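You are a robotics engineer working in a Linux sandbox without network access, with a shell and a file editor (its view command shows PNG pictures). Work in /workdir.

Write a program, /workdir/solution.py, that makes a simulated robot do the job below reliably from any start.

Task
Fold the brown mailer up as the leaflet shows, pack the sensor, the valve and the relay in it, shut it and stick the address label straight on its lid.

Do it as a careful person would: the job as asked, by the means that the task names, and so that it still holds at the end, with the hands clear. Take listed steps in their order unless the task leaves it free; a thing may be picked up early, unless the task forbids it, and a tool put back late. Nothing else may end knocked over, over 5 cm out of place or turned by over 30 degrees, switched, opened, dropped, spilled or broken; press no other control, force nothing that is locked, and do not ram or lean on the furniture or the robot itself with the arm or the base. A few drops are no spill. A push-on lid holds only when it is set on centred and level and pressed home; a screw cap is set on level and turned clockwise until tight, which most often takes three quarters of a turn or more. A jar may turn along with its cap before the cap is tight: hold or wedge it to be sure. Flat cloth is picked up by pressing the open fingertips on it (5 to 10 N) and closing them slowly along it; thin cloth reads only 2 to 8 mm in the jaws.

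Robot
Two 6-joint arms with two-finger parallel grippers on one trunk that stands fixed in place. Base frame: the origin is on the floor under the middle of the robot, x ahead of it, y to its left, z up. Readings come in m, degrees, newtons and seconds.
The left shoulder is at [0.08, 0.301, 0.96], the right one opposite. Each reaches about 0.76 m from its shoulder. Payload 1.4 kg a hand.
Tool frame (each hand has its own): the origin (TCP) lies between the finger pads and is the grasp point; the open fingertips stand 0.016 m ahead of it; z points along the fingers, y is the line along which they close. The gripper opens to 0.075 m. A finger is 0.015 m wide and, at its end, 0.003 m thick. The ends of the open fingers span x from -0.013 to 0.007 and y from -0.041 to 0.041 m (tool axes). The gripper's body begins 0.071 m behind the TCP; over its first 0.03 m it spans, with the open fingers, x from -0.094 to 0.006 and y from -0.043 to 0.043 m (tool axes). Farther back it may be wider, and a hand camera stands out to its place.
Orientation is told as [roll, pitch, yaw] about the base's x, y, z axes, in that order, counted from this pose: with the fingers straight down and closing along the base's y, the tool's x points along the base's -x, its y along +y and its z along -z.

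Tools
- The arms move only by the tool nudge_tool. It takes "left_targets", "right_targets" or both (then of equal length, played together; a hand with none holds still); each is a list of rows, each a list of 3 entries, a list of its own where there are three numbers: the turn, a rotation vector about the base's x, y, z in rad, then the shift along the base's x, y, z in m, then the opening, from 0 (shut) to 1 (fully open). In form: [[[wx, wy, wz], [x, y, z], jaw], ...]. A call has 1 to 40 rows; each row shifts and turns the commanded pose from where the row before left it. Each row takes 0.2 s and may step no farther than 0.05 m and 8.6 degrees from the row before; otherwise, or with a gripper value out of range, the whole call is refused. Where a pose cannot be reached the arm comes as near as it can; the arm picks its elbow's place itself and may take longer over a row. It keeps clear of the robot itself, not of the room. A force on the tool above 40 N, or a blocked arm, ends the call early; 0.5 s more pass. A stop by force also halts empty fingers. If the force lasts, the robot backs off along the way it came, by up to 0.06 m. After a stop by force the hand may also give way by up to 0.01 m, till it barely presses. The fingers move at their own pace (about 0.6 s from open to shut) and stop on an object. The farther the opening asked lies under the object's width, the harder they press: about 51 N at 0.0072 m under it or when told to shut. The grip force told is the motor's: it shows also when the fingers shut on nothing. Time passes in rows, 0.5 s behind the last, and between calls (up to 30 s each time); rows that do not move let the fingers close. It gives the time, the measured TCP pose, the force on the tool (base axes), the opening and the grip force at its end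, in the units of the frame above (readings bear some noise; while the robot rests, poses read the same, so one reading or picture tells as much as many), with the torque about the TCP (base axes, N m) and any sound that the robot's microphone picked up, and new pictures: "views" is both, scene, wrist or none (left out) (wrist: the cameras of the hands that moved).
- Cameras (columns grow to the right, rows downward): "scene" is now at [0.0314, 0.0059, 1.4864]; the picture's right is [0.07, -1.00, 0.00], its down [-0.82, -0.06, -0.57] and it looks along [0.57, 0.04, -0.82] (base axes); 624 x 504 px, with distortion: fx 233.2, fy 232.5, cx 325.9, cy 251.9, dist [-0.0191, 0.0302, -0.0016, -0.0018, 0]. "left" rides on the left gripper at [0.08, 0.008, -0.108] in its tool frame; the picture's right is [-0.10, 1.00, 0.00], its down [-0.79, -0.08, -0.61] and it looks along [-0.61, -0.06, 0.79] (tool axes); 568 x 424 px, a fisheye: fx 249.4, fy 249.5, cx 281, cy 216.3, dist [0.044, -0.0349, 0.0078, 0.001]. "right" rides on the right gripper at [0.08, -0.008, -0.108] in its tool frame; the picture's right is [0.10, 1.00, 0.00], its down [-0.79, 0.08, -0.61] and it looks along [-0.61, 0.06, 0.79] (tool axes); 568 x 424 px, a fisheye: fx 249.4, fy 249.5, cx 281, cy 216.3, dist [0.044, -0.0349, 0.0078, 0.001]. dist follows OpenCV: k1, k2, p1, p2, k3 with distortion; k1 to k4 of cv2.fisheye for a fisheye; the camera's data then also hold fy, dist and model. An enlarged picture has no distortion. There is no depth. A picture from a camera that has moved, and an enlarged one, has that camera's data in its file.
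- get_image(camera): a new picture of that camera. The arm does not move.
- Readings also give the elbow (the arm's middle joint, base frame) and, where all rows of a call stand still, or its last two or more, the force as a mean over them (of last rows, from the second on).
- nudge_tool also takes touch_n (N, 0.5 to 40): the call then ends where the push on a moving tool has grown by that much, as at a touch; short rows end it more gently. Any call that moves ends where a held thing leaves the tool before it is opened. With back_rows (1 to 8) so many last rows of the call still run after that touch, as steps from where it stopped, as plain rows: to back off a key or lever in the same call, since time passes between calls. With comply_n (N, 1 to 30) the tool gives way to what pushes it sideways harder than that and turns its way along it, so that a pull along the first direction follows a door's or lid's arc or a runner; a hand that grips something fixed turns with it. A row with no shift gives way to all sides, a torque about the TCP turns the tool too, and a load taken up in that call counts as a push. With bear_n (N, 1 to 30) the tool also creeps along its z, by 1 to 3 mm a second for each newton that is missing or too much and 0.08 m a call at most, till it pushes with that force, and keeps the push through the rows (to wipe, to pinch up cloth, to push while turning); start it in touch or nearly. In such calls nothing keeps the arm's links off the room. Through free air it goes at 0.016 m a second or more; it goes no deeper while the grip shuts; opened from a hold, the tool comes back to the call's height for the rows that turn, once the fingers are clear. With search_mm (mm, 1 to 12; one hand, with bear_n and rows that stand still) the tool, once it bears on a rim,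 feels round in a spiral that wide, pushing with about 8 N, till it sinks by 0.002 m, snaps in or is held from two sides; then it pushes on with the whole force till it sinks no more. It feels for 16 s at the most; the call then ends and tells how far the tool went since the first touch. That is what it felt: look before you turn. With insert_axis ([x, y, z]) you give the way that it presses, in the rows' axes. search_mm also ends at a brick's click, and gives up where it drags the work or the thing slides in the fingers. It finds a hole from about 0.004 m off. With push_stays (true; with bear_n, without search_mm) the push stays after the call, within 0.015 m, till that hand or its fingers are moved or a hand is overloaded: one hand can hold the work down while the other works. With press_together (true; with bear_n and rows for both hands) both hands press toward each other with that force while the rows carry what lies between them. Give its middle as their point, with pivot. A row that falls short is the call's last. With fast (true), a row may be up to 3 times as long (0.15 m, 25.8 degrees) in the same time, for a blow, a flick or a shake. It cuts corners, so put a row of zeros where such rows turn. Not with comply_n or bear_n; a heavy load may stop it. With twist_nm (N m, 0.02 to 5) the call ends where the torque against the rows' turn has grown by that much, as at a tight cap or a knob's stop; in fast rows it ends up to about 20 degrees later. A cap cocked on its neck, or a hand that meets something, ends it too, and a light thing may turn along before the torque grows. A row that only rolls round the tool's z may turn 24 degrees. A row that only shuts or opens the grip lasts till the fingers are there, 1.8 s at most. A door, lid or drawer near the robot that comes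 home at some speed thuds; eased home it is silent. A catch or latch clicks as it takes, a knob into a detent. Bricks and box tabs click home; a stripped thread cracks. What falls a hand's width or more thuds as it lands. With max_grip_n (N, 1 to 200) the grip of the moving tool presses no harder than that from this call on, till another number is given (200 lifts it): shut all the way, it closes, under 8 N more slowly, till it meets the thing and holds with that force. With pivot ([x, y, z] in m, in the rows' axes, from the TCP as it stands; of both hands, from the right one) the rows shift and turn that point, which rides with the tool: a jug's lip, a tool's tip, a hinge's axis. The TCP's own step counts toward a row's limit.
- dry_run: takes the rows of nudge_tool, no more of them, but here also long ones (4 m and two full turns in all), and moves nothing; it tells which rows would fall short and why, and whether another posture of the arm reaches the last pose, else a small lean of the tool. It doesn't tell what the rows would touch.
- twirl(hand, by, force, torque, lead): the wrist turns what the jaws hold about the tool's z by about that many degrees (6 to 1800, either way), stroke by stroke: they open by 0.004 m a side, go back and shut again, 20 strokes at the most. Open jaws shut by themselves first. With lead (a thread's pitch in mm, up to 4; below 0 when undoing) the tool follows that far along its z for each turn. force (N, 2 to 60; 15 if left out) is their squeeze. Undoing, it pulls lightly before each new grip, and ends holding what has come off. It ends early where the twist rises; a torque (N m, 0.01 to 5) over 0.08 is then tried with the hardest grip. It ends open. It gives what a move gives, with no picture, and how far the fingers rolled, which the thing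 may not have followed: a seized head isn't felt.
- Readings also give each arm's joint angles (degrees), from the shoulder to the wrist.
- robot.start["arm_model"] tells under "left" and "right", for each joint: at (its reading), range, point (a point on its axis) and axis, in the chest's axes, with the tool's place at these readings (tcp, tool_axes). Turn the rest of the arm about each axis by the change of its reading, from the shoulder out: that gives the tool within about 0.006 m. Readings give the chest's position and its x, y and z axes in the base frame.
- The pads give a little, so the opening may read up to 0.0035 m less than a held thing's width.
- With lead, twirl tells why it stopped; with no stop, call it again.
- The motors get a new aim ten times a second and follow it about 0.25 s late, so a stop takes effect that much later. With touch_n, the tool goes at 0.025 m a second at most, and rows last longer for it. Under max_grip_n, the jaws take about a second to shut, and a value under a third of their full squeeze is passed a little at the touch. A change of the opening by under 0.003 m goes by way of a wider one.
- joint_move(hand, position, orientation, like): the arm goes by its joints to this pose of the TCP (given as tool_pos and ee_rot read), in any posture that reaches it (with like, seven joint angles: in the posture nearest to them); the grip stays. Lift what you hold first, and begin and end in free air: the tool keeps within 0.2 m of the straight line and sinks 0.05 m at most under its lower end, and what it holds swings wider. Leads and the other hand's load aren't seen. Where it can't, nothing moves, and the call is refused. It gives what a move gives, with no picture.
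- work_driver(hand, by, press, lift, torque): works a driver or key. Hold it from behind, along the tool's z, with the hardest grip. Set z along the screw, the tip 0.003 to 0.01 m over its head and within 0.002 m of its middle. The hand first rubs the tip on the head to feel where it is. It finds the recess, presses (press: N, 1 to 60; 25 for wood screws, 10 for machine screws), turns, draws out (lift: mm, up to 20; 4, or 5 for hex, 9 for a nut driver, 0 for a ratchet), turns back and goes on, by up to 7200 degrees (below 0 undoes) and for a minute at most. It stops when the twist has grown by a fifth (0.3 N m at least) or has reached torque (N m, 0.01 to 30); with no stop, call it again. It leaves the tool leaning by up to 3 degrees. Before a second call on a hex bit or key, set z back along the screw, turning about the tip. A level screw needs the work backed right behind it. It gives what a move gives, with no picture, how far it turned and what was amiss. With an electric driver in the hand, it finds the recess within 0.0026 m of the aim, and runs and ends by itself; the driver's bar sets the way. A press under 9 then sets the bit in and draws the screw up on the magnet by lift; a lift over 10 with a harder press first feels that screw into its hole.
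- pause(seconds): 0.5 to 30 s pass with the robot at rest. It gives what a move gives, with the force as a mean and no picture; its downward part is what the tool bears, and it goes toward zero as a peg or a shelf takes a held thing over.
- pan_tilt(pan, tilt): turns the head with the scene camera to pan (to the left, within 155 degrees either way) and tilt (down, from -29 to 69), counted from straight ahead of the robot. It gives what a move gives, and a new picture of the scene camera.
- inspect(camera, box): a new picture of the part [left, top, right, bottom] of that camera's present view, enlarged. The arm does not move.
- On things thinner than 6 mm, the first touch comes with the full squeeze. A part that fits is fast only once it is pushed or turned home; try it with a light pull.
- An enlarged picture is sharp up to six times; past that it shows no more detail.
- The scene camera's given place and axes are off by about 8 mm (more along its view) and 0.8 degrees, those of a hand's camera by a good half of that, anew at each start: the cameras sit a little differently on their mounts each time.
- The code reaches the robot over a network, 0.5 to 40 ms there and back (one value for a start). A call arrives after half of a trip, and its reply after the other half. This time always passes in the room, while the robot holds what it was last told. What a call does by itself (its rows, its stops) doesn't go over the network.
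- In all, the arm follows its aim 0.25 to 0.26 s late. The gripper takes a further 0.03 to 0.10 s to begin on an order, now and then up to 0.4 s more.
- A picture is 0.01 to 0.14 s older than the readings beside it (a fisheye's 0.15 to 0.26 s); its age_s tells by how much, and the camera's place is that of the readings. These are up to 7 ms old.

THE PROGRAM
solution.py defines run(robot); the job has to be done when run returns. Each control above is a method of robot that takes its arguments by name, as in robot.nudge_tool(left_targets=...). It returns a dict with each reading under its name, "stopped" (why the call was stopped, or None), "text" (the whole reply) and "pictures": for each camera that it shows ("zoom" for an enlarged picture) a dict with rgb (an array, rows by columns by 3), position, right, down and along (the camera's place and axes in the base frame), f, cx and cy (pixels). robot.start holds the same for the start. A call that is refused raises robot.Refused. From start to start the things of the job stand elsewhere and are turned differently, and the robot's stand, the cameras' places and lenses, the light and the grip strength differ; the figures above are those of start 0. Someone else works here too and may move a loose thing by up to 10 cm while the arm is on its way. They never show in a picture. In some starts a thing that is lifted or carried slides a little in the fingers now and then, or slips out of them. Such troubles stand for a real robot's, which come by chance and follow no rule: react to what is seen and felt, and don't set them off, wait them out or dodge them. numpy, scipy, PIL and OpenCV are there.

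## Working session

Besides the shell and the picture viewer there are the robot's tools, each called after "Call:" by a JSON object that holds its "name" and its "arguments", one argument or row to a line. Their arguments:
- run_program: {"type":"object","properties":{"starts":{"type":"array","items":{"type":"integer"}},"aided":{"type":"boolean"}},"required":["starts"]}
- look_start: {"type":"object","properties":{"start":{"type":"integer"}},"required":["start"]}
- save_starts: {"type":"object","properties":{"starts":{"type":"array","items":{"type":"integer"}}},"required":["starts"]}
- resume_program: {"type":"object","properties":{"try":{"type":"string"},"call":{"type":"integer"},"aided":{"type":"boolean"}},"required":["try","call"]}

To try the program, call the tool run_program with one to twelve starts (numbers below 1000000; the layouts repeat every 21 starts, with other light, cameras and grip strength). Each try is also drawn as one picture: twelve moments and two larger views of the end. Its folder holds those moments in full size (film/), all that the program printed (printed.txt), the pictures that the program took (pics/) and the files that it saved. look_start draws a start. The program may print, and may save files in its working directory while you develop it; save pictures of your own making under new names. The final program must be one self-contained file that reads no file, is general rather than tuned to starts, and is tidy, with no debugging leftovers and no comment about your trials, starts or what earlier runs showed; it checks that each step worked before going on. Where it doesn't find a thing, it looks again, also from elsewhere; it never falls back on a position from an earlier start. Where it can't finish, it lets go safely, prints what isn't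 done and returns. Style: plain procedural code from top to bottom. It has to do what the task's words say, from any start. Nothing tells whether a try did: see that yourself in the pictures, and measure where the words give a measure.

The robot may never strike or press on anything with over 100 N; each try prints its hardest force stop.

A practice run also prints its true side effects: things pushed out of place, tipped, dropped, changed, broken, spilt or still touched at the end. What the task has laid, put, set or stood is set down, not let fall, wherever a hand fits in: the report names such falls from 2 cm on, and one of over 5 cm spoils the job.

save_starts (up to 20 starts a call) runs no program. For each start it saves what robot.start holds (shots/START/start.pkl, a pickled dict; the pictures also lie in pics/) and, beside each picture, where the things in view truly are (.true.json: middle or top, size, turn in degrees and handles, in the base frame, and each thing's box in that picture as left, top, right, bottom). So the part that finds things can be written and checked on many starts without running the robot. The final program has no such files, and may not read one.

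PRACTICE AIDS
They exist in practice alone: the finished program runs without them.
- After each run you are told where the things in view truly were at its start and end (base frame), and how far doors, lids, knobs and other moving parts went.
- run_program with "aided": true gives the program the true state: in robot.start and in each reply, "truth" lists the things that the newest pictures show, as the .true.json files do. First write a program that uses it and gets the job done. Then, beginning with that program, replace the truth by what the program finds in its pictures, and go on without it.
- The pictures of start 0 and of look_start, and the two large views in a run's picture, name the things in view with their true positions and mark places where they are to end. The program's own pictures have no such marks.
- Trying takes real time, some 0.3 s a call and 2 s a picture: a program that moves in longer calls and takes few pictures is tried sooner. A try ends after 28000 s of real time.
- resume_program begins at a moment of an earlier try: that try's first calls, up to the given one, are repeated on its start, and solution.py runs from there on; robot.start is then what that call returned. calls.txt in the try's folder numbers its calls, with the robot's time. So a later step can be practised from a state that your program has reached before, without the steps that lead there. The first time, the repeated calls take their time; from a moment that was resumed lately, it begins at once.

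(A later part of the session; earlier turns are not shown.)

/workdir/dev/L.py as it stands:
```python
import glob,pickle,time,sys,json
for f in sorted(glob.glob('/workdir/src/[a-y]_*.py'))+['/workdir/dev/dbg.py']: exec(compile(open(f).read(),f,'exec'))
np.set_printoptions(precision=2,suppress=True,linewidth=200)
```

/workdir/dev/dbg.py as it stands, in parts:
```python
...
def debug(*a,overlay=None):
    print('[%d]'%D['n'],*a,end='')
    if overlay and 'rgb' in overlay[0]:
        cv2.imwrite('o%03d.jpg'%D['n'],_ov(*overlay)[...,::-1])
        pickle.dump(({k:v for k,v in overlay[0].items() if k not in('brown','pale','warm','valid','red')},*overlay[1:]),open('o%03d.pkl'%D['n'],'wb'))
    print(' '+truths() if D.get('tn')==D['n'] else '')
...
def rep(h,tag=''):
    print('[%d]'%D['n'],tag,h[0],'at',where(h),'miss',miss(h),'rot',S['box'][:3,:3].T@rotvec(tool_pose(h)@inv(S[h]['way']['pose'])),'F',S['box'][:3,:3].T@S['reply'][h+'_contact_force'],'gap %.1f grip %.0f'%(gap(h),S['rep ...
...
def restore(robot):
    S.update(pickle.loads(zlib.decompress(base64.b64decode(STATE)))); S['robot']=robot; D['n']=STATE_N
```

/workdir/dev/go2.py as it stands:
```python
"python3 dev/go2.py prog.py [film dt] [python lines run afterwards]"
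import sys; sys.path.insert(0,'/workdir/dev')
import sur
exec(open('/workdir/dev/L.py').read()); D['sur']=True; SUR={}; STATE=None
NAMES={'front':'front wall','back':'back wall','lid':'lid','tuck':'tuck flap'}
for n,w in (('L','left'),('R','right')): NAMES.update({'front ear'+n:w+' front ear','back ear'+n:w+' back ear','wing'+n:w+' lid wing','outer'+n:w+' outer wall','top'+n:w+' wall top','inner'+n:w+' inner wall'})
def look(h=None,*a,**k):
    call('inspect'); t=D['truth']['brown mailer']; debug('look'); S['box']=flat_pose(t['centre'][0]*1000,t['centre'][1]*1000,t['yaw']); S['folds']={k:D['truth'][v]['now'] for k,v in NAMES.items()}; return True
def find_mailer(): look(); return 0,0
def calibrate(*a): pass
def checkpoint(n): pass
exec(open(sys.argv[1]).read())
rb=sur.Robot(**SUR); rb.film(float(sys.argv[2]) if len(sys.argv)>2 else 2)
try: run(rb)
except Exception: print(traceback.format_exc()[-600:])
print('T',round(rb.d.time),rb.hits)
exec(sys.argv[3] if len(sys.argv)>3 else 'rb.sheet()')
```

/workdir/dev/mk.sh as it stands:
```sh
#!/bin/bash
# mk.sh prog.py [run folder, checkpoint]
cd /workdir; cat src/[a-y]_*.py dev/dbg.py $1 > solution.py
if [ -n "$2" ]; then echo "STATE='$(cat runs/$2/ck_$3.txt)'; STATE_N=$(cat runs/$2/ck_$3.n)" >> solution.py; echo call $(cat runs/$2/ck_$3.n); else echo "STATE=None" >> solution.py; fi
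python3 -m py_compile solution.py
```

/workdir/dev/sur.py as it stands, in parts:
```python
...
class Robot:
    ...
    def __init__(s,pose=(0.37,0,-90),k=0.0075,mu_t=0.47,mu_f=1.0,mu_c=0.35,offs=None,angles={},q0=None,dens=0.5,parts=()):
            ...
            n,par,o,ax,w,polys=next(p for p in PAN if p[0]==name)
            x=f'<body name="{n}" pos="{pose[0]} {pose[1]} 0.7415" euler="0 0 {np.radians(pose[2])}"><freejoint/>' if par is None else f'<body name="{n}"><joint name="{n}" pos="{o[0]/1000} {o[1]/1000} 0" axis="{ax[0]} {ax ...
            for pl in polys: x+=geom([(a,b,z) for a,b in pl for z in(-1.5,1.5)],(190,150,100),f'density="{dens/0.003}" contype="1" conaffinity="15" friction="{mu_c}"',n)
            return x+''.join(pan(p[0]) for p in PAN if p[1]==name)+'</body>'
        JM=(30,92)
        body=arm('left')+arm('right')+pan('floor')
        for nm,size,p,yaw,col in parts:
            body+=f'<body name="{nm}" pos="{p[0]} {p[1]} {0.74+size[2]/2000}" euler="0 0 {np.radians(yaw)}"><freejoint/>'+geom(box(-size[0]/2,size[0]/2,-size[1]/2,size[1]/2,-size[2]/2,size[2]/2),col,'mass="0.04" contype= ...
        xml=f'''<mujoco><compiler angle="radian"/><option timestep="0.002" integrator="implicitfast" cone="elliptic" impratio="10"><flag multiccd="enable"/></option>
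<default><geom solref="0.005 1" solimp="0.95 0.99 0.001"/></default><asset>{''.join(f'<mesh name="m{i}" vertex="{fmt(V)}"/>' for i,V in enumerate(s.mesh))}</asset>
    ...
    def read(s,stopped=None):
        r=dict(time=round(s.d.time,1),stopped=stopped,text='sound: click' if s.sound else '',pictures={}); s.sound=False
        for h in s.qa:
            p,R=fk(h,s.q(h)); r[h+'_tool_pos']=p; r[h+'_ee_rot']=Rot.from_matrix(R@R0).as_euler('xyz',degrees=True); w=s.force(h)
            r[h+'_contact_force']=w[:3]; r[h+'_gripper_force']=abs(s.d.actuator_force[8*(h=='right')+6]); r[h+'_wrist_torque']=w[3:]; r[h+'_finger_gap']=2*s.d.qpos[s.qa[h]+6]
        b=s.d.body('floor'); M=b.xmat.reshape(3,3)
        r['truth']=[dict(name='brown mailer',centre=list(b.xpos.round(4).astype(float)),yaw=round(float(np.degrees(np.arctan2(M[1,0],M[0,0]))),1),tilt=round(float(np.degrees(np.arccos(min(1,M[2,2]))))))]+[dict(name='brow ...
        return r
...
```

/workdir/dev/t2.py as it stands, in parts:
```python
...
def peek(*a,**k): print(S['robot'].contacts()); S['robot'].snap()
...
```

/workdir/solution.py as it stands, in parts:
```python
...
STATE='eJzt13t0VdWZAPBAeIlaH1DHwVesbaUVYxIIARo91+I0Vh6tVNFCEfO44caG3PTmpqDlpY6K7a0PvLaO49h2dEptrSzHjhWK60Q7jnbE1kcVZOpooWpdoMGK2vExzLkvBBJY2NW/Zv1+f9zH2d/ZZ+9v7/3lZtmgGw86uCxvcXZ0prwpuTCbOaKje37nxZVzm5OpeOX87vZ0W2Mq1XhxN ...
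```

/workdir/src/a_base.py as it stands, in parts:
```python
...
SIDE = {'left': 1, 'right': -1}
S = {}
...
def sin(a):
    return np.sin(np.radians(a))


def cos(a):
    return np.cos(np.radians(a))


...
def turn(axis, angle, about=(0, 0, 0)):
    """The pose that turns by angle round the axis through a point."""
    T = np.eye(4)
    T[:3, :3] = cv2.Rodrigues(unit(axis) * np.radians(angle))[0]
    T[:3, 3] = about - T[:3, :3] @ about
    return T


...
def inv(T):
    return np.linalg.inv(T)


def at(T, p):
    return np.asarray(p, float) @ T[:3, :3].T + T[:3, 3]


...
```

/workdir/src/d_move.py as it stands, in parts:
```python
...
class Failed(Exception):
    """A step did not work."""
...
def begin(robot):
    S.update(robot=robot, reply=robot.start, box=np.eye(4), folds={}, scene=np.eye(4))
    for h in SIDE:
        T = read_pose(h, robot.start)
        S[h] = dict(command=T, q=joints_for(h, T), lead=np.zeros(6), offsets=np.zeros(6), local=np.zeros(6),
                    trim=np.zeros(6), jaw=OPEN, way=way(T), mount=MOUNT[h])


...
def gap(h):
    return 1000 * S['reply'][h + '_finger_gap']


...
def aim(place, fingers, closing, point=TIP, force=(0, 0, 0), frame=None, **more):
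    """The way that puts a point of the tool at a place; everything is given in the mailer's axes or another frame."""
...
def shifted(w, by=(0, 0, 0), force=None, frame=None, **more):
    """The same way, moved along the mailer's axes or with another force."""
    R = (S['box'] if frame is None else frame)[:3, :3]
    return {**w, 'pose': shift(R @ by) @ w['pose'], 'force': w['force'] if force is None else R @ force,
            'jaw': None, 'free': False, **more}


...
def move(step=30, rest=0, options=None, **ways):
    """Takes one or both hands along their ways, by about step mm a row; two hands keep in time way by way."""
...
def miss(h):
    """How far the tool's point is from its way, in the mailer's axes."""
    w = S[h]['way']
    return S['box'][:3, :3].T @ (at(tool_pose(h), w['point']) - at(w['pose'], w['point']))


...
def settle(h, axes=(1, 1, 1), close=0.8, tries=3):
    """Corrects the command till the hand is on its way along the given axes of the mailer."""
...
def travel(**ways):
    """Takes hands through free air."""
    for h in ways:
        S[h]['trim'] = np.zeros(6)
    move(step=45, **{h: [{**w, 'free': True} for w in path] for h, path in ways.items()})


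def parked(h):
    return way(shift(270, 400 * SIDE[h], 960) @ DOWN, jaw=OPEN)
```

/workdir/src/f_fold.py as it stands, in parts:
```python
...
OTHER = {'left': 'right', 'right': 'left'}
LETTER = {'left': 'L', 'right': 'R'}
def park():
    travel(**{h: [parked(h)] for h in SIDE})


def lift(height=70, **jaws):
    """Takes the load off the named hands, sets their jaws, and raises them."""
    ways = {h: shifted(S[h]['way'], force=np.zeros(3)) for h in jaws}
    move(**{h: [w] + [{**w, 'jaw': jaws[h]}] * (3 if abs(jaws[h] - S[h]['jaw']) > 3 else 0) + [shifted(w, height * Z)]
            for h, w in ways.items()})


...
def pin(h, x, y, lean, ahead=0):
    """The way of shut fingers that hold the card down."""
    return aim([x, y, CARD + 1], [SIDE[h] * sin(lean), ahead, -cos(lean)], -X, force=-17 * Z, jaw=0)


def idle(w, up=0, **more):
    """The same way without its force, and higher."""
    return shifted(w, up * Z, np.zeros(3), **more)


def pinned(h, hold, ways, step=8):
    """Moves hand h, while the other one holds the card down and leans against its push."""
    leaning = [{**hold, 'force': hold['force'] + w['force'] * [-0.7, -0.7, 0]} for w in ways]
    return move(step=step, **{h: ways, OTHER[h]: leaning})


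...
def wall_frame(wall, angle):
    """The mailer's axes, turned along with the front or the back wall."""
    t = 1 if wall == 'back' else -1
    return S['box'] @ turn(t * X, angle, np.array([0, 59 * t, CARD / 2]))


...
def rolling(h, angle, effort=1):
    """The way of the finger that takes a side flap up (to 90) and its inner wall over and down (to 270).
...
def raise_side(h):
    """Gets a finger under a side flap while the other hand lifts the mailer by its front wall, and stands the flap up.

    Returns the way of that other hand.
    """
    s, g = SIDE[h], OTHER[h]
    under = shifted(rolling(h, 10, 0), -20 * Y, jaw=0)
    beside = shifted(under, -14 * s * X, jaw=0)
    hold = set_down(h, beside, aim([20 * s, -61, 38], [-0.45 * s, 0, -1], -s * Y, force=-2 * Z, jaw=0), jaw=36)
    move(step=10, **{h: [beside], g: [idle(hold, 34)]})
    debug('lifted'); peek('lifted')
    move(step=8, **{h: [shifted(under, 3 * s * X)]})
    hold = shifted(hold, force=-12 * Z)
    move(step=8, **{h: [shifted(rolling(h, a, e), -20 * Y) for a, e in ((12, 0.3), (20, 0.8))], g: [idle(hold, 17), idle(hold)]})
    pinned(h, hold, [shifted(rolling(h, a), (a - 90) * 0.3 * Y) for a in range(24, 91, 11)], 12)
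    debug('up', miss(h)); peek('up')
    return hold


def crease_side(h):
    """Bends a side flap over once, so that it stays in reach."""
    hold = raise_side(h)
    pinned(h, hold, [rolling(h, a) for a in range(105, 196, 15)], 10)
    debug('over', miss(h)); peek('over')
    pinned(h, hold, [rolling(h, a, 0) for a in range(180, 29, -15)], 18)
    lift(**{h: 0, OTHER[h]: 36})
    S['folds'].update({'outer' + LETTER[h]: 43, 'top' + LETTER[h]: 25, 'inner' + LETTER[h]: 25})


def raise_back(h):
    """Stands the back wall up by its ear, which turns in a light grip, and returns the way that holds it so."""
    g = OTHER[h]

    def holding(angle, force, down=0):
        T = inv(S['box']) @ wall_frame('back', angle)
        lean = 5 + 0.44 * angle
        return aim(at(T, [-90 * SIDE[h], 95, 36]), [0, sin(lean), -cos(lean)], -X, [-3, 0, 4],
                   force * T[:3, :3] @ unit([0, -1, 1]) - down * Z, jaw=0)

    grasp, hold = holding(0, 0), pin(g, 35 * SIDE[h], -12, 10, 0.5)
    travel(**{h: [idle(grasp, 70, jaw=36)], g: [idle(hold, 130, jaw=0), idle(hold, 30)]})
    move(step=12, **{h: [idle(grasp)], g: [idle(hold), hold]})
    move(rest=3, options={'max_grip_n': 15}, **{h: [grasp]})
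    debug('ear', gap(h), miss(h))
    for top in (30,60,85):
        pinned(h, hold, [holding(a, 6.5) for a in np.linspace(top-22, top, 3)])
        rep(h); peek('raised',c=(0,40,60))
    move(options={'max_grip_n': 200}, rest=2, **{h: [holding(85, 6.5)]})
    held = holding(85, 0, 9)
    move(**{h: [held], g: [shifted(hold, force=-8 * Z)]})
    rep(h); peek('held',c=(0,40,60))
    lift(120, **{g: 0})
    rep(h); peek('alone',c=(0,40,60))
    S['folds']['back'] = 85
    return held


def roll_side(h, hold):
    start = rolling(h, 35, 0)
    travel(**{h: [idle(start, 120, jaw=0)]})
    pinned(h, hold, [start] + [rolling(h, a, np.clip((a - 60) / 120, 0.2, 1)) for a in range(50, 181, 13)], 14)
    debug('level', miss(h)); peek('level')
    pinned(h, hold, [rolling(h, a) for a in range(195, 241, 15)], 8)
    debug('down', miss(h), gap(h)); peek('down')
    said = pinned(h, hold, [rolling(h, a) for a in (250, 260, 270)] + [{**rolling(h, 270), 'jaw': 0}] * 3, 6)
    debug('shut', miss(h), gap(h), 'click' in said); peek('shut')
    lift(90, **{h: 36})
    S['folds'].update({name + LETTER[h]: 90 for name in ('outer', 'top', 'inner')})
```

```bash
cd /workdir; sed -i 's/impratio="10">/impratio="10" noslip_iterations="4">/' dev/sur.py; python3 - <<'E'
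p='src/f_fold.py'; s=open(p).read()
old=s[s.index("def raise_back(h):"):s.index("def roll_side(h, hold):")]
new='''def raise_back(h):
    """Stands the back wall up by its ear, in several goes, and returns the way that holds it so."""
    for _ in range(5):
        rest = S['folds'].get('back', 0)
        top = min(rest + 56, 88)
        flat = wall_frame('back', rest)
        grasp = aim([-90 * SIDE[h], 96, 27], at(turn(X, -rest), -Z), -X, frame=flat, jaw=0)
        ways = [{**grasp, 'pose': wall_frame('back', a) @ inv(flat) @ grasp['pose'], 'force': -8 * Z}
                for a in np.linspace(rest, top, 6)]
        travel(**{h: [idle(grasp, 90, jaw=36), idle(grasp, 45)]})
        move(step=12, **{h: [idle(grasp)]})
        settle(h, close=1.5)
        move(rest=2, **{h: [grasp]})
        rep(h, 'pinch')
        move(step=10, **{h: ways})
        rep(h, 'raised'); peek('raised', c=(0, 40, 60))
        if top == 88:
            S['folds']['back'] = top
            return ways[-1]
        move(step=15, **{h: ways[-2:2:-1]})
        lift(**{h: 36})
        S['folds']['back'] = 0.56 * top - 5
        park()
        look(moved=6, unsure={'back': 6})
    raise Failed('the back wall does not stand up')


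'''
s=s.replace(old,new); open(p,'w').write(s)
E
cat > dev/e20.py <<'E'
SUR=dict(pose=(0.395,0.0,-83),angles={'front wall':86,'left back ear':90,'right back ear':90,'left front ear':90,'right front ear':90,'left outer wall':46,'left wall top':50})
def run(robot):
    if STATE: restore(robot)
    else: begin(robot); look(); park()
    hold=raise_back('right'); checkpoint('held')
    roll_side('left',hold); lift(right=36); park(); look(moved=10,unsure={'back':5})
E
python3 dev/go2.py dev/e20.py 2.5 "rb.sheet(views=((25,25),),n=25,cols=5,W=300,H=230,sc=600,c=(0.37,0,0.86))" | cut -c1-200 | tail -30
```

```text
[8] pinch r at [91.01 92.56 26.17] miss [ 1.01 -3.44 -0.83] rot [-0.04  0.02 -0.03] F [ 1.32 -1.32 -2.95] gap 1.7 grip 51
[9] raised r at [90.03 64.07 42.92] miss [ 0.03  5.52 -3.51] rot [-0.83 -0.75  0.29] F [ 0.82  0.37 10.35] gap 1.7 grip 51
[10] raised | front=86 back=55 Lfrontear=90 Lbackear=90 Louter=45 Lwalltop=50 Rfrontear=90 Rbackear=91 box[2. 4. 1.] y1 t0
[14] look | front=86 back=22 Lfrontear=90 Lbackear=90 Louter=45 Lwalltop=50 Rfrontear=90 Rbackear=90 box[ 0. 12. 23.] y-0 t21
[20] pinch r at [91.28 80.25 37.83] miss [ 1.28 -3.7  -1.04] rot [ 0.06 -0.06 -0.12] F [ 1.3  -1.28 -3.  ] gap 1.7 grip 51
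[21] raised r at [88.45 49.44 42.28] miss [-1.55  7.47 -0.81] rot [-0.36 -1.12  0.71] F [ 0.48 -0.27 10.99] gap 1.7 grip 51
[22] raised | front=86 back=56 Lfrontear=90 Lbackear=90 Louter=45 Lwalltop=50 Rfrontear=90 Rbackear=93 box[2. 2. 2.] y2 t0
[26] look | front=86 back=22 Lfrontear=90 Lbackear=90 Louter=45 Lwalltop=50 Rfrontear=90 Rbackear=90 box[-1. 13. 24.] y-1 t22
[32] pinch r at [91.15 67.94 37.76] miss [  1.15 -15.75  -1.29] rot [ 0.01 -0.05 -0.08] F [ 1.19 -1.1  -3.08] gap 1.7 grip 51
[33] raised r at [84.52 45.9  33.4 ] miss [-5.48  4.22 -9.56] rot [-3.23 -2.5   0.99] F [ 0.57 -2.79 11.42] gap 1.7 grip 51
[34] raised | front=86 back=53 Lfrontear=90 Lbackear=90 Louter=45 Lwalltop=50 Rfrontear=90 Rbackear=95 box[1. 1. 1.] y4 t0
[38] look | front=86 back=22 Lfrontear=90 Lbackear=90 Louter=45 Lwalltop=50 Rfrontear=90 Rbackear=90 box[-6. 20. 24.] y1 t22
[44] pinch r at [91.18 44.52 37.5 ] miss [  1.18 -39.16  -1.55] rot [ 0.01 -0.12 -0.09] F [ 1.05 -0.42 -3.41] gap 1.0 grip 51
[45] raised r at [76.89 50.61 37.52] miss [-13.11   8.93  -5.44] rot [-3.12 -2.08  0.87] F [-0.47  4.06  3.83] gap 1.0 grip 51
[46] raised | front=87 back=40 Lfrontear=90 Lbackear=90 Louter=45 Lwalltop=50 Rfrontear=94 Rbackear=94 Router=1 box[-7. 18. 12.] y5 t10
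[50] look | front=86 back=22 Lfrontear=90 Lbackear=90 Louter=45 Lwalltop=50 Rfrontear=90 Rbackear=90 box[-12.  29.  24.] y4 t22
[56] pinch r at [100.12   6.04  36.95] miss [ 10.12 -77.65  -2.1 ] rot [-0.15 -0.14 -0.02] F [ 0.16 -0.76 -3.42] gap 1.1 grip 51
[57] raised r at [71.32 38.97 39.95] miss [-18.68  -2.71  -3.02] rot [-6.16 -0.75  2.85] F [ 0.96 -2.    7.93] gap 1.1 grip 51
[58] raised | front=65 back=21 Lfrontear=90 Lbackear=90 Louter=45 Lwalltop=50 Rfrontear=89 Rbackear=90 box[-20.  40.   3.] y4 t1
[62] look | front=86 back=22 Lfrontear=90 Lbackear=90 Louter=45 Lwalltop=50 Rfrontear=90 Rbackear=90 box[-20.  55.  24.] y6 t22
Traceback (most recent call last):
  File "/workdir/dev/go2.py", line 14, in <module>
    try: run(rb)
         ~~~^^^^
  File "<string>", line 5, in run
  File "/workdir/src/f_fold.py", line 275, in raise_back
    raise Failed('the back wall does not stand up')
Failed: the back wall does not stand up

T 102 {'LIMIT right q4': (1.5, 85), 'LIMIT right q3': (1.5, 93), 'right back ear / right finger': (7.0, 15), 'right finger / right front ear': (26.5, 95)}
```

View /workdir/scratch/m.png

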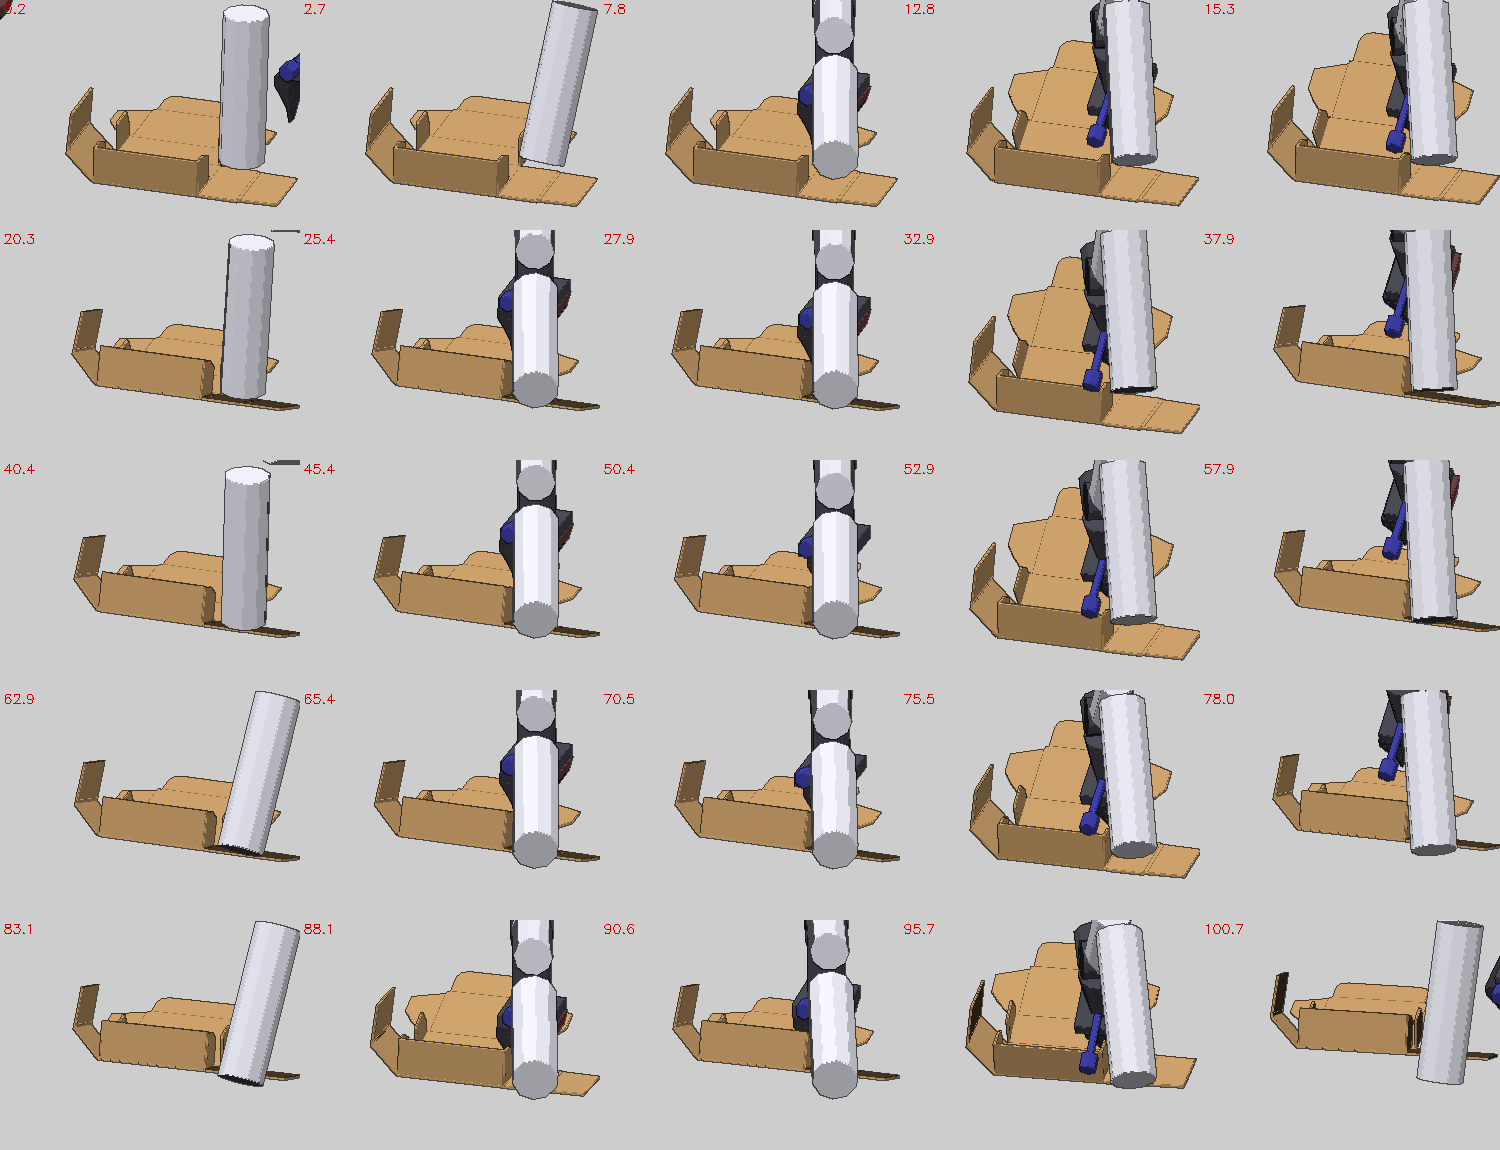

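```bash
cd /workdir; python3 - <<'E'
p='src/f_fold.py'; s=open(p).read()
old=s[s.index("def raise_back(h):"):s.index("def roll_side(h, hold):")]
new='''def on_back_ear(h, angle, lean, force=(0, 0, 0)):
    """The way that pinches a back ear while its wall stands at an angle."""
    place = at(inv(S['box']) @ wall_frame('back', angle), [-90 * SIDE[h], 95, 27])
    return aim(place, [0, sin(lean), -cos(lean)], -X, force=force, jaw=0)


def raise_back(h):
    """Stands the back wall up by its ear, in three goes, and returns the way that holds it so."""
    g = OTHER[h]
    hold = pin(g, 35 * SIDE[h], -12, 12, 0.5)
    travel(**{h: [idle(on_back_ear(h, 0, 5), 90, jaw=36)], g: [idle(hold, 150, jaw=0), idle(hold, 40)]})
    move(step=12, **{h: [idle(on_back_ear(h, 0, 5), 35)], g: [idle(hold), shifted(hold, force=-9 * Z)]})
    for rest, top, lean in ((0, 56, 5), (26, 80, 0), (40, 86, -3)):
        grasp = on_back_ear(h, rest, lean)
        move(step=14, **{h: [idle(grasp, 12, jaw=36), idle(grasp)]})
        settle(h, close=2, tries=2)
        move(rest=2, **{h: [grasp]})
        rep(h, 'pinch')
        ways = [on_back_ear(h, a, lean + a - rest, -6 * Z) for a in np.linspace(rest, top, 6)]
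        move(step=11, **{h: ways})
        rep(h, 'raised'); peek('raised', c=(0, 40, 60))
        if top < 86:
            move(step=15, **{h: [idle(w) for w in ways[-2:1:-1]] + [idle(ways[2], jaw=36)] * 2})
    lift(140, **{g: 0})
    travel(**{g: [parked(g)]})
    S['folds']['back'] = top
    for _ in range(3):
        look(moved=6, unsure={'back': 6})
        short = 86.5 - S['folds']['back']
        if abs(short) < 2:
            break
        top += short
        S['folds']['back'] += short
        move(step=8, **{h: [on_back_ear(h, 86, lean + top - rest, -8 * Z)]})
    return on_back_ear(h, 86, lean + top - rest, -10 * Z)


'''
s=s.replace(old,new); open(p,'w').write(s)
E
python3 dev/go2.py dev/e20.py 2.5 "rb.sheet(views=((-15,25),),n=25,cols=5,W=300,H=230,sc=600,c=(0.37,0,0.86))" | cut -c1-200 | tail -30
```

```text
[1] look | front=86 Lfrontear=90 Lbackear=90 Louter=45 Lwalltop=50 Rfrontear=90 Rbackear=90 box[395.   0. 742.] y-83 t0
[6] pinch r at [90.1  94.85 25.99] miss [ 0.1  -0.15 -1.01] rot [ 0.03 -0.29  0.05] F [0.35 0.89 3.17] gap 1.7 grip 51
[7] raised r at [91.38 60.35 44.3 ] miss [ 1.38  2.35 -1.3 ] rot [-0.12 -0.15  0.03] F [0.25 4.78 6.43] gap 1.8 grip 51
[8] raised | front=86 back=56 Lfrontear=90 Lbackear=90 Louter=45 Lwalltop=50 Rfrontear=90 Rbackear=90 box[2. 2. 1.] y0 t0
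[13] pinch r at [92.   80.16 40.71] miss [ 2.   -0.02  0.51] rot [-0.09 -0.34  0.35] F [-0.55  1.62 -0.05] gap 1.7 grip 51
[14] raised r at [93.9  39.33 38.86] miss [ 3.9  -0.81 -2.52] rot [-0.76 -0.27 -0.53] F [0.86 3.34 6.76] gap 1.7 grip 51
[15] raised | front=86 back=75 Lfrontear=90 Lbackear=90 Louter=45 Lwalltop=50 Rfrontear=90 Rbackear=90 box[4. 2. 1.] y-0 t0
[20] pinch r at [93.95 69.62 43.45] miss [ 3.95 -0.57 -0.72] rot [-0.39 -0.44 -0.02] F [-0.69  1.82 -2.64] gap 1.7 grip 51
[21] raised r at [94.11 37.1  34.93] miss [ 4.11  1.03 -4.26] rot [-0.3  -0.34 -0.72] F [-1.39  9.73 -3.97] gap 1.8 grip 51
[22] raised | front=86 back=78 Lfrontear=90 Lbackear=90 Louter=45 Lwalltop=50 Rfrontear=90 Rbackear=91 box[5. 4. 1.] y0 t0
[25] look | front=86 back=77 Lfrontear=90 Lbackear=90 Louter=45 Lwalltop=50 Rfrontear=90 Rbackear=91 box[ 2. -0.  2.] y0 t0
[27] look | front=86 back=85 Lfrontear=90 Lbackear=90 Louter=45 Lwalltop=50 Rfrontear=90 Rbackear=89 box[-1. -1.  2.] y0 t0
[29] level [-0.11 -1.61 14.96] | front=86 back=86 Lfrontear=97 Lbackear=98 Louter=47 Lwalltop=107 Linner=9 Rfrontear=90 Rbackear=90 box[-1. -1.  1.] y1 t0
[30] level | front=86 back=86 Lfrontear=97 Lbackear=98 Louter=47 Lwalltop=107 Linner=9 Rfrontear=90 Rbackear=90 box[-1. -1.  1.] y1 t0
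[31] down [-6.2   0.82 34.94] 30.10424867145645 | front=86 back=86 Lfrontear=96 Lbackear=98 Louter=47 Lwalltop=108 Linner=9 Rfrontear=90 Rbackear=90 box[-1.  0.  1.] y-0 t0
[32] down | front=86 back=86 Lfrontear=96 Lbackear=98 Louter=47 Lwalltop=108 Linner=9 Rfrontear=90 Rbackear=90 box[-1.  0.  1.] y-0 t0
[33] shut [-22.52  22.01  22.98] 7.2016365766684745 False | front=86 back=86 Lfrontear=90 Lbackear=90 Lwalltop=129 Linner=7 Rfrontear=86 Rbackear=85 box[ 0. 12.  1.] y-6 t0
[34] shut | front=86 back=86 Lfrontear=90 Lbackear=90 Lwalltop=129 Linner=7 Rfrontear=86 Rbackear=85 box[ 0. 12.  1.] y-6 t0
[38] look | front=86 back=38 Lfrontear=90 Lbackear=90 Louter=46 Lwalltop=68 Rfrontear=90 Rbackear=90 box[ 1. 10.  2.] y-7 t0
T 61 {'LIMIT right q4': (1.5, 5), 'right back ear / right finger': (14.4, 53), 'right finger / right front ear': (0.6, 55)}
```

View /workdir/scratch/m.png

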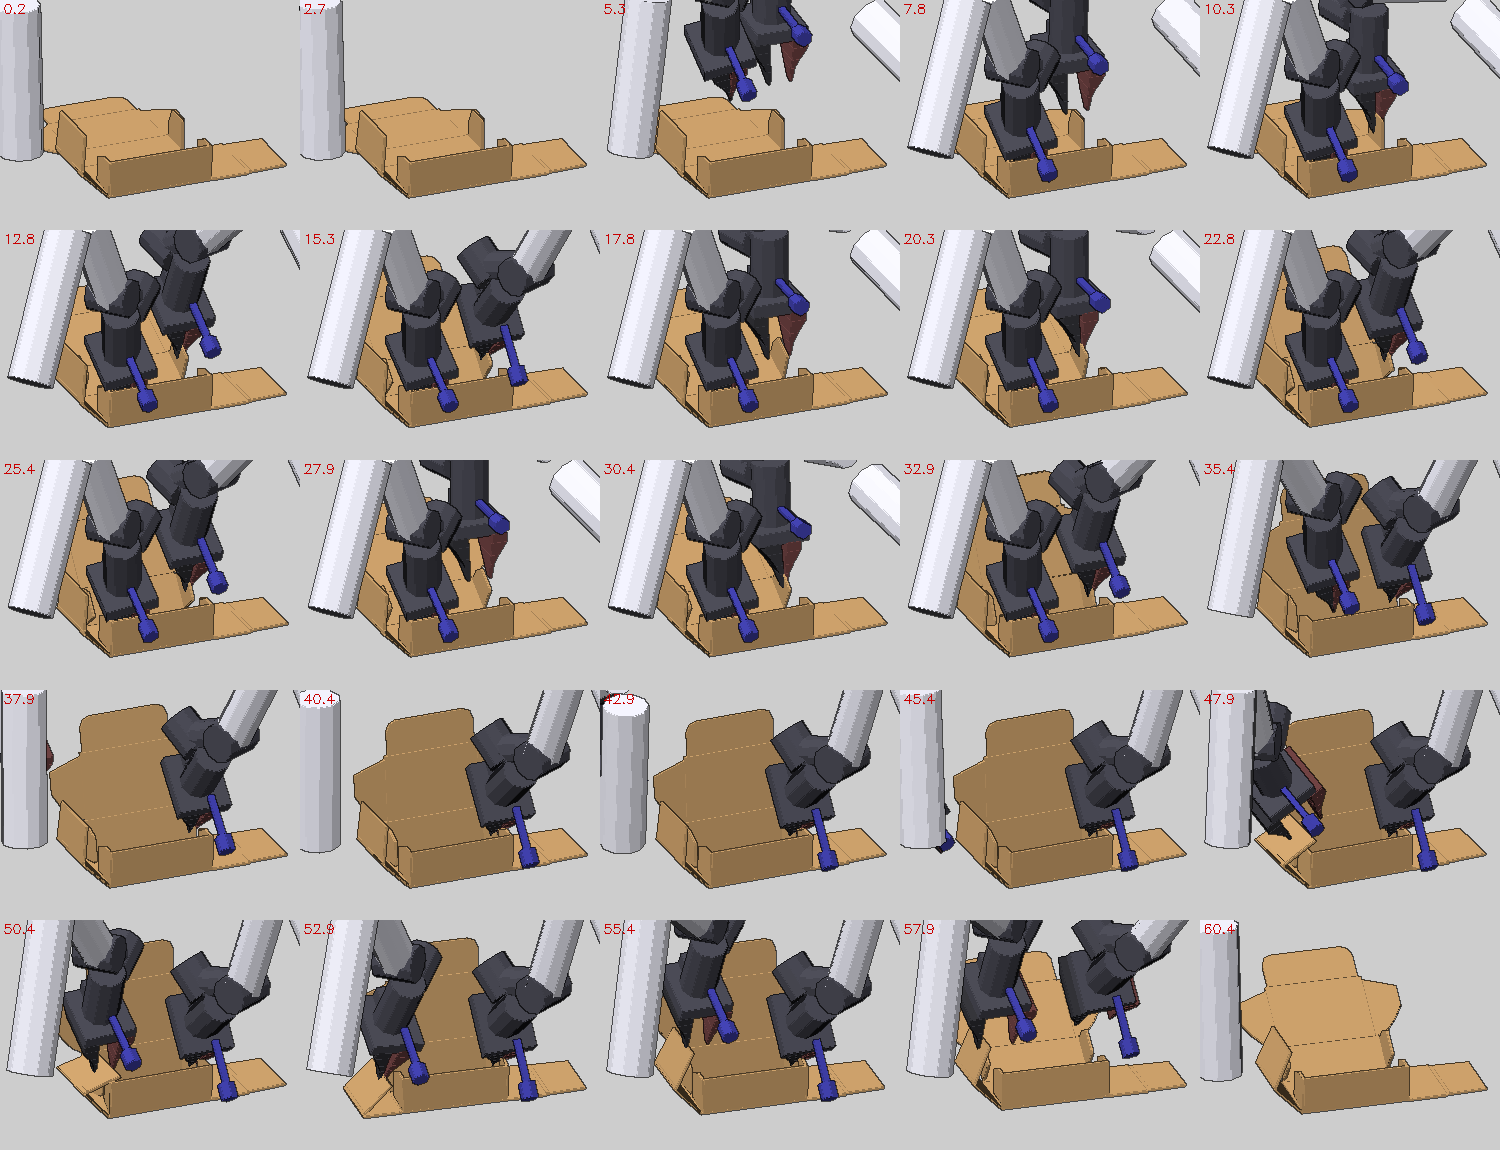

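```bash
cd /workdir; python3 - <<'E'
p='src/f_fold.py'; s=open(p).read()
old=s[s.index("def crease_side(h):"):s.index("def on_back_ear(")]
new='''def crease_side(h):
    """Stands a side flap up once, so that it stays in reach."""
    hold = raise_side(h)
    pinned(h, hold, [rolling(h, 100), rolling(h, 80, 0), rolling(h, 55, 0), rolling(h, 35, 0)], 18)
    lift(**{h: 0, OTHER[h]: 36})
    S['folds']['outer' + LETTER[h]] = 45


'''
s=s.replace(old,new)
s=s.replace("((0, 56, 5), (26, 80, 0), (40, 86, -3))","((0, 56, 5), (24, 80, 0), (36, 86, -3))")
s=s.replace("    pinned(h, hold, [start] + [rolling(h, a, np.clip((a - 60) / 120, 0.2, 1)) for a in range(50, 181, 13)], 14)\n",
"    pinned(h, hold, [start] + [rolling(h, a, np.clip((a - 40) / 45, 0.2, 1)) for a in range(45, 91, 9)], 12)\n    debug('up', miss(h)); peek('up')\n    pinned(h, hold, [rolling(h, a) for a in range(105, 181, 15)], 10)\n")
open(p,'w').write(s)
E
sed -i "s/,'left wall top':50//" dev/e20.py
python3 dev/go2.py dev/e20.py 0.8 "rb.frames=rb.frames[-25:]; rb.sheet(views=((-15,25),),n=25,cols=5,W=300,H=230,sc=700,c=(0.37,0.03,0.85))" | cut -c1-200 | tail -14
```

```text
[22] raised | front=86 back=82 Lfrontear=90 Lbackear=90 Louter=45 Rfrontear=90 Rbackear=91 box[5. 4. 1.] y-0 t0
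[25] look | front=86 back=82 Lfrontear=90 Lbackear=90 Louter=45 Rfrontear=90 Rbackear=89 box[-1. -1.  2.] y-1 t0
[27] look | front=86 back=86 Lfrontear=90 Lbackear=90 Louter=45 Rfrontear=90 Rbackear=89 box[-1. -1.  2.] y-0 t0
[29] up [ 0.33 -4.99 -4.24] | front=86 back=86 Lfrontear=90 Lbackear=90 Louter=87 Lwalltop=5 Linner=4 Rfrontear=90 Rbackear=91 box[-1. -2.  2.] y1 t0
[30] up | front=86 back=86 Lfrontear=90 Lbackear=90 Louter=87 Lwalltop=5 Linner=4 Rfrontear=90 Rbackear=91 box[-1. -2.  2.] y1 t0
[31] level [-2.63 -4.43 -4.  ] | front=86 back=86 Lfrontear=90 Lbackear=90 Louter=90 Lwalltop=83 Linner=11 Rfrontear=90 Rbackear=91 box[ 1. -2.  1.] y1 t0
[32] level | front=86 back=86 Lfrontear=90 Lbackear=90 Louter=90 Lwalltop=83 Linner=11 Rfrontear=90 Rbackear=91 box[ 1. -2.  1.] y1 t0
[33] down [-0.31 -1.99  6.65] 30.188614116906745 | front=87 back=87 Lfrontear=90 Lbackear=90 Louter=90 Lwalltop=116 Linner=28 Rfrontear=90 Rbackear=91 box[ 1. -2.  1.] y1 t0
[34] down | front=87 back=87 Lfrontear=90 Lbackear=90 Louter=90 Lwalltop=116 Linner=28 Rfrontear=90 Rbackear=91 box[ 1. -2.  1.] y1 t0
  ! 35 ['sound: click']
[35] shut [-1.05  5.69 11.44] 7.513150311848163 True | front=86 back=88 Lfrontear=90 Lbackear=90 Louter=90 Lwalltop=91 Linner=90 Rfrontear=90 Rbackear=90 box[-0.  2.  1.] y-1 t0
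[36] shut | front=86 back=88 Lfrontear=90 Lbackear=90 Louter=90 Lwalltop=91 Linner=90 Rfrontear=90 Rbackear=90 box[-0.  2.  1.] y-1 t0
[40] look | front=86 back=80 Lfrontear=90 Lbackear=90 Louter=90 Lwalltop=90 Linner=90 Rfrontear=90 Rbackear=90 box[-1. -1.  2.] y-1 t0
T 64 {'LIMIT right q4': (1.5, 5), 'right back ear / right finger': (11.5, 49), 'left finger / left outer wall': (13.2, 55), 'left finger / left inner wall': (16.3, 54)}
```

View /workdir/scratch/m.png

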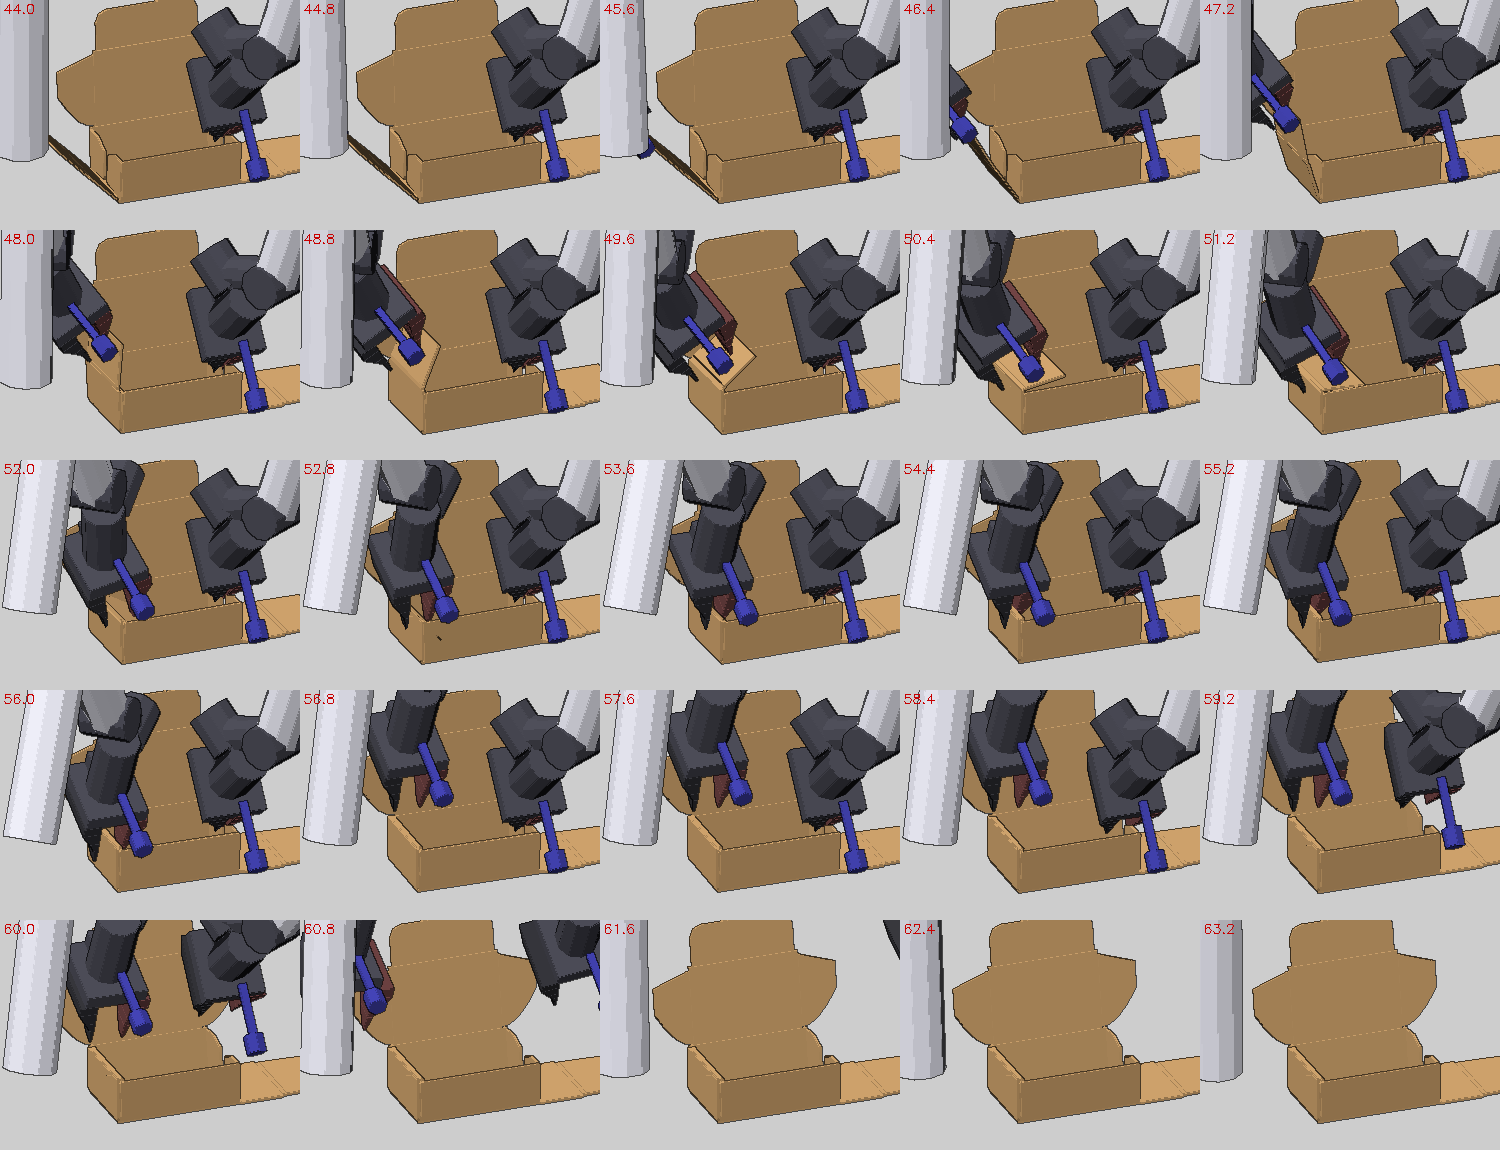

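```bash
cd /workdir; python3 - <<'E'
p='src/f_fold.py'; s=open(p).read()
s=s.replace("aim([20 * s, -61, 38]","aim([38 * s, -61, 38]")
old=s[s.index("def roll_side(h, hold):"):]
new='''def push_side(h, hold):
    """Stands a creased side flap up."""
    start = rolling(h, 35, 0)
    travel(**{h: [idle(start, 120, jaw=0)]})
    pinned(h, hold, [start] + [rolling(h, a, np.clip((a - 40) / 45, 0.2, 1)) for a in range(45, 91, 9)], 12)
    debug('up', miss(h)); peek('up')


def roll_side(h, hold):
    """Turns the inner wall of an upright side flap over and down, and squeezes it till its tabs click."""
    pinned(h, hold, [rolling(h, a) for a in range(105, 181, 15)], 10)
    debug('level', miss(h)); peek('level')
    pinned(h, hold, [rolling(h, a) for a in range(195, 241, 15)], 8)
    debug('down', miss(h), gap(h)); peek('down')
    said = pinned(h, hold, [rolling(h, a) for a in (250, 260, 270)] + [{**rolling(h, 270), 'jaw': 0}] * 3, 6)
    debug('shut', miss(h), gap(h), 'click' in said); peek('shut')
    lift(90, **{h: 36})
    lift(90, **{OTHER[h]: 36})
    S['folds'].update({name + LETTER[h]: 90 for name in ('outer', 'top', 'inner')})
'''
s=s.replace(old,new)
open(p,'w').write(s)
E
cat > dev/e20.py <<'E'
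SUR=dict(pose=(0.395,0.0,-83),angles={'front wall':86,'left back ear':90,'right back ear':90,'left front ear':90,'right front ear':90})
def run(robot):
    if STATE: restore(robot)
    else: begin(robot); look(); park()
    crease_side('left'); park(); look(moved=7,unsure={'outerL':8}); checkpoint('side')
    hold=raise_back('right'); checkpoint('held')
    push_side('left',hold); roll_side('left',hold); park(); look(moved=10,unsure={'back':5}); checkpoint('one')
    roll_side('right',raise_side('right')); park(); look(moved=10,unsure={'back':5}); checkpoint('two')
E
python3 dev/go2.py dev/e20.py 0.8 "pass" | cut -c1-200 | tail -14;  dev/mk.sh dev/e20.py 040_start1 ears
```

```text
[53] look | front=86 back=38 Lfrontear=90 Lbackear=90 Rfrontear=90 Rbackear=90 box[-0.  6.  2.] y0 t0
[55] look | front=86 back=38 Lfrontear=90 Lbackear=90 Rfrontear=90 Rbackear=90 box[0. 0. 2.] y-0 t0
[57] lifted | front=74 back=37 Lfrontear=90 Lbackear=90 Rfrontear=90 Rbackear=90 box[ 1. -7. 18.] y-1 t16
[58] lifted | front=74 back=37 Lfrontear=90 Lbackear=90 Rfrontear=90 Rbackear=90 box[ 1. -7. 18.] y-1 t16
[61] up [-6.69 -8.86 -3.85] | front=92 back=38 Lfrontear=90 Lbackear=90 Rfrontear=90 Rbackear=90 box[-11.  -9.   1.] y-1 t0
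[62] up | front=92 back=38 Lfrontear=90 Lbackear=90 Rfrontear=90 Rbackear=90 box[-11.  -9.   1.] y-1 t0
[63] level [ 11.35 -17.69 -19.69] | front=92 back=38 Lfrontear=90 Lbackear=90 Rfrontear=90 Rbackear=90 box[-20. -11.   1.] y-2 t0
[64] level | front=92 back=38 Lfrontear=90 Lbackear=90 Rfrontear=90 Rbackear=90 box[-20. -11.   1.] y-2 t0
[65] down [ 1.24 -3.28 -2.75] 29.809105965725287 | front=92 back=38 Lfrontear=90 Lbackear=90 Rfrontear=86 Rbackear=90 box[-27. -13.   1.] y-1 t0
[66] down | front=92 back=38 Lfrontear=90 Lbackear=90 Rfrontear=86 Rbackear=90 box[-27. -13.   1.] y-1 t0
[67] shut [-3.67  1.71  2.27] -2.4179311694983787 False | front=92 back=38 Lfrontear=90 Lbackear=90 Louter=1 Rfrontear=90 Rbackear=90 box[-31. -14.   1.] y-1 t0
[68] shut | front=92 back=38 Lfrontear=90 Lbackear=90 Louter=1 Rfrontear=90 Rbackear=90 box[-31. -14.   1.] y-1 t0
[72] look | front=86 back=38 Lfrontear=90 Lbackear=90 Rfrontear=90 Rbackear=90 box[-29. -13.   2.] y1 t0
T 120 {'front wall / right finger': (12.3, 18), 'right back ear / right finger': (12.8, 62), 'left finger / left front ear': (10.8, 81), 'right front ear / right palm': (0.6, 85), 'front wall / left f
call 111
```

```bash
cd /workdir; python3 dev/go2.py dev/e20.py 0.5 "rb.frames=rb.frames[18:43]; rb.sheet(views=((0,8),),n=25,cols=5,W=300,H=160,sc=800,c=(0.37,0.1,0.81))" | cut -c1-200 | head -8
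```

```text
[1] look | front=86 Lfrontear=90 Lbackear=90 Rfrontear=90 Rbackear=90 box[395.   0. 742.] y-83 t0
[4] look | front=86 Lfrontear=90 Lbackear=90 Rfrontear=90 Rbackear=90 box[0. 0. 2.] y-0 t0
[6] lifted | front=84 lid=1 Lfrontear=90 Lbackear=90 Rfrontear=90 Rbackear=90 box[-1. -4. 28.] y0 t6
[7] lifted | front=84 lid=1 Lfrontear=90 Lbackear=90 Rfrontear=90 Rbackear=90 box[-1. -4. 28.] y0 t6
[10] up [ 5.13 -6.09 -1.63] | front=91 Lfrontear=90 Lbackear=90 Rfrontear=90 Rbackear=90 box[ 8. -7.  1.] y0 t0
[11] up | front=91 Lfrontear=90 Lbackear=90 Rfrontear=90 Rbackear=90 box[ 8. -7.  1.] y0 t0
[15] look | front=86 Lfrontear=90 Lbackear=90 Rfrontear=90 Rbackear=90 box[16. -9.  2.] y-1 t0
[19] pinch r at [90.08 95.01 26.41] miss [ 0.08  0.01 -0.59] rot [ 0.06 -0.24  0.03] F [0.42 0.89 3.37] gap 1.7 grip 51
```

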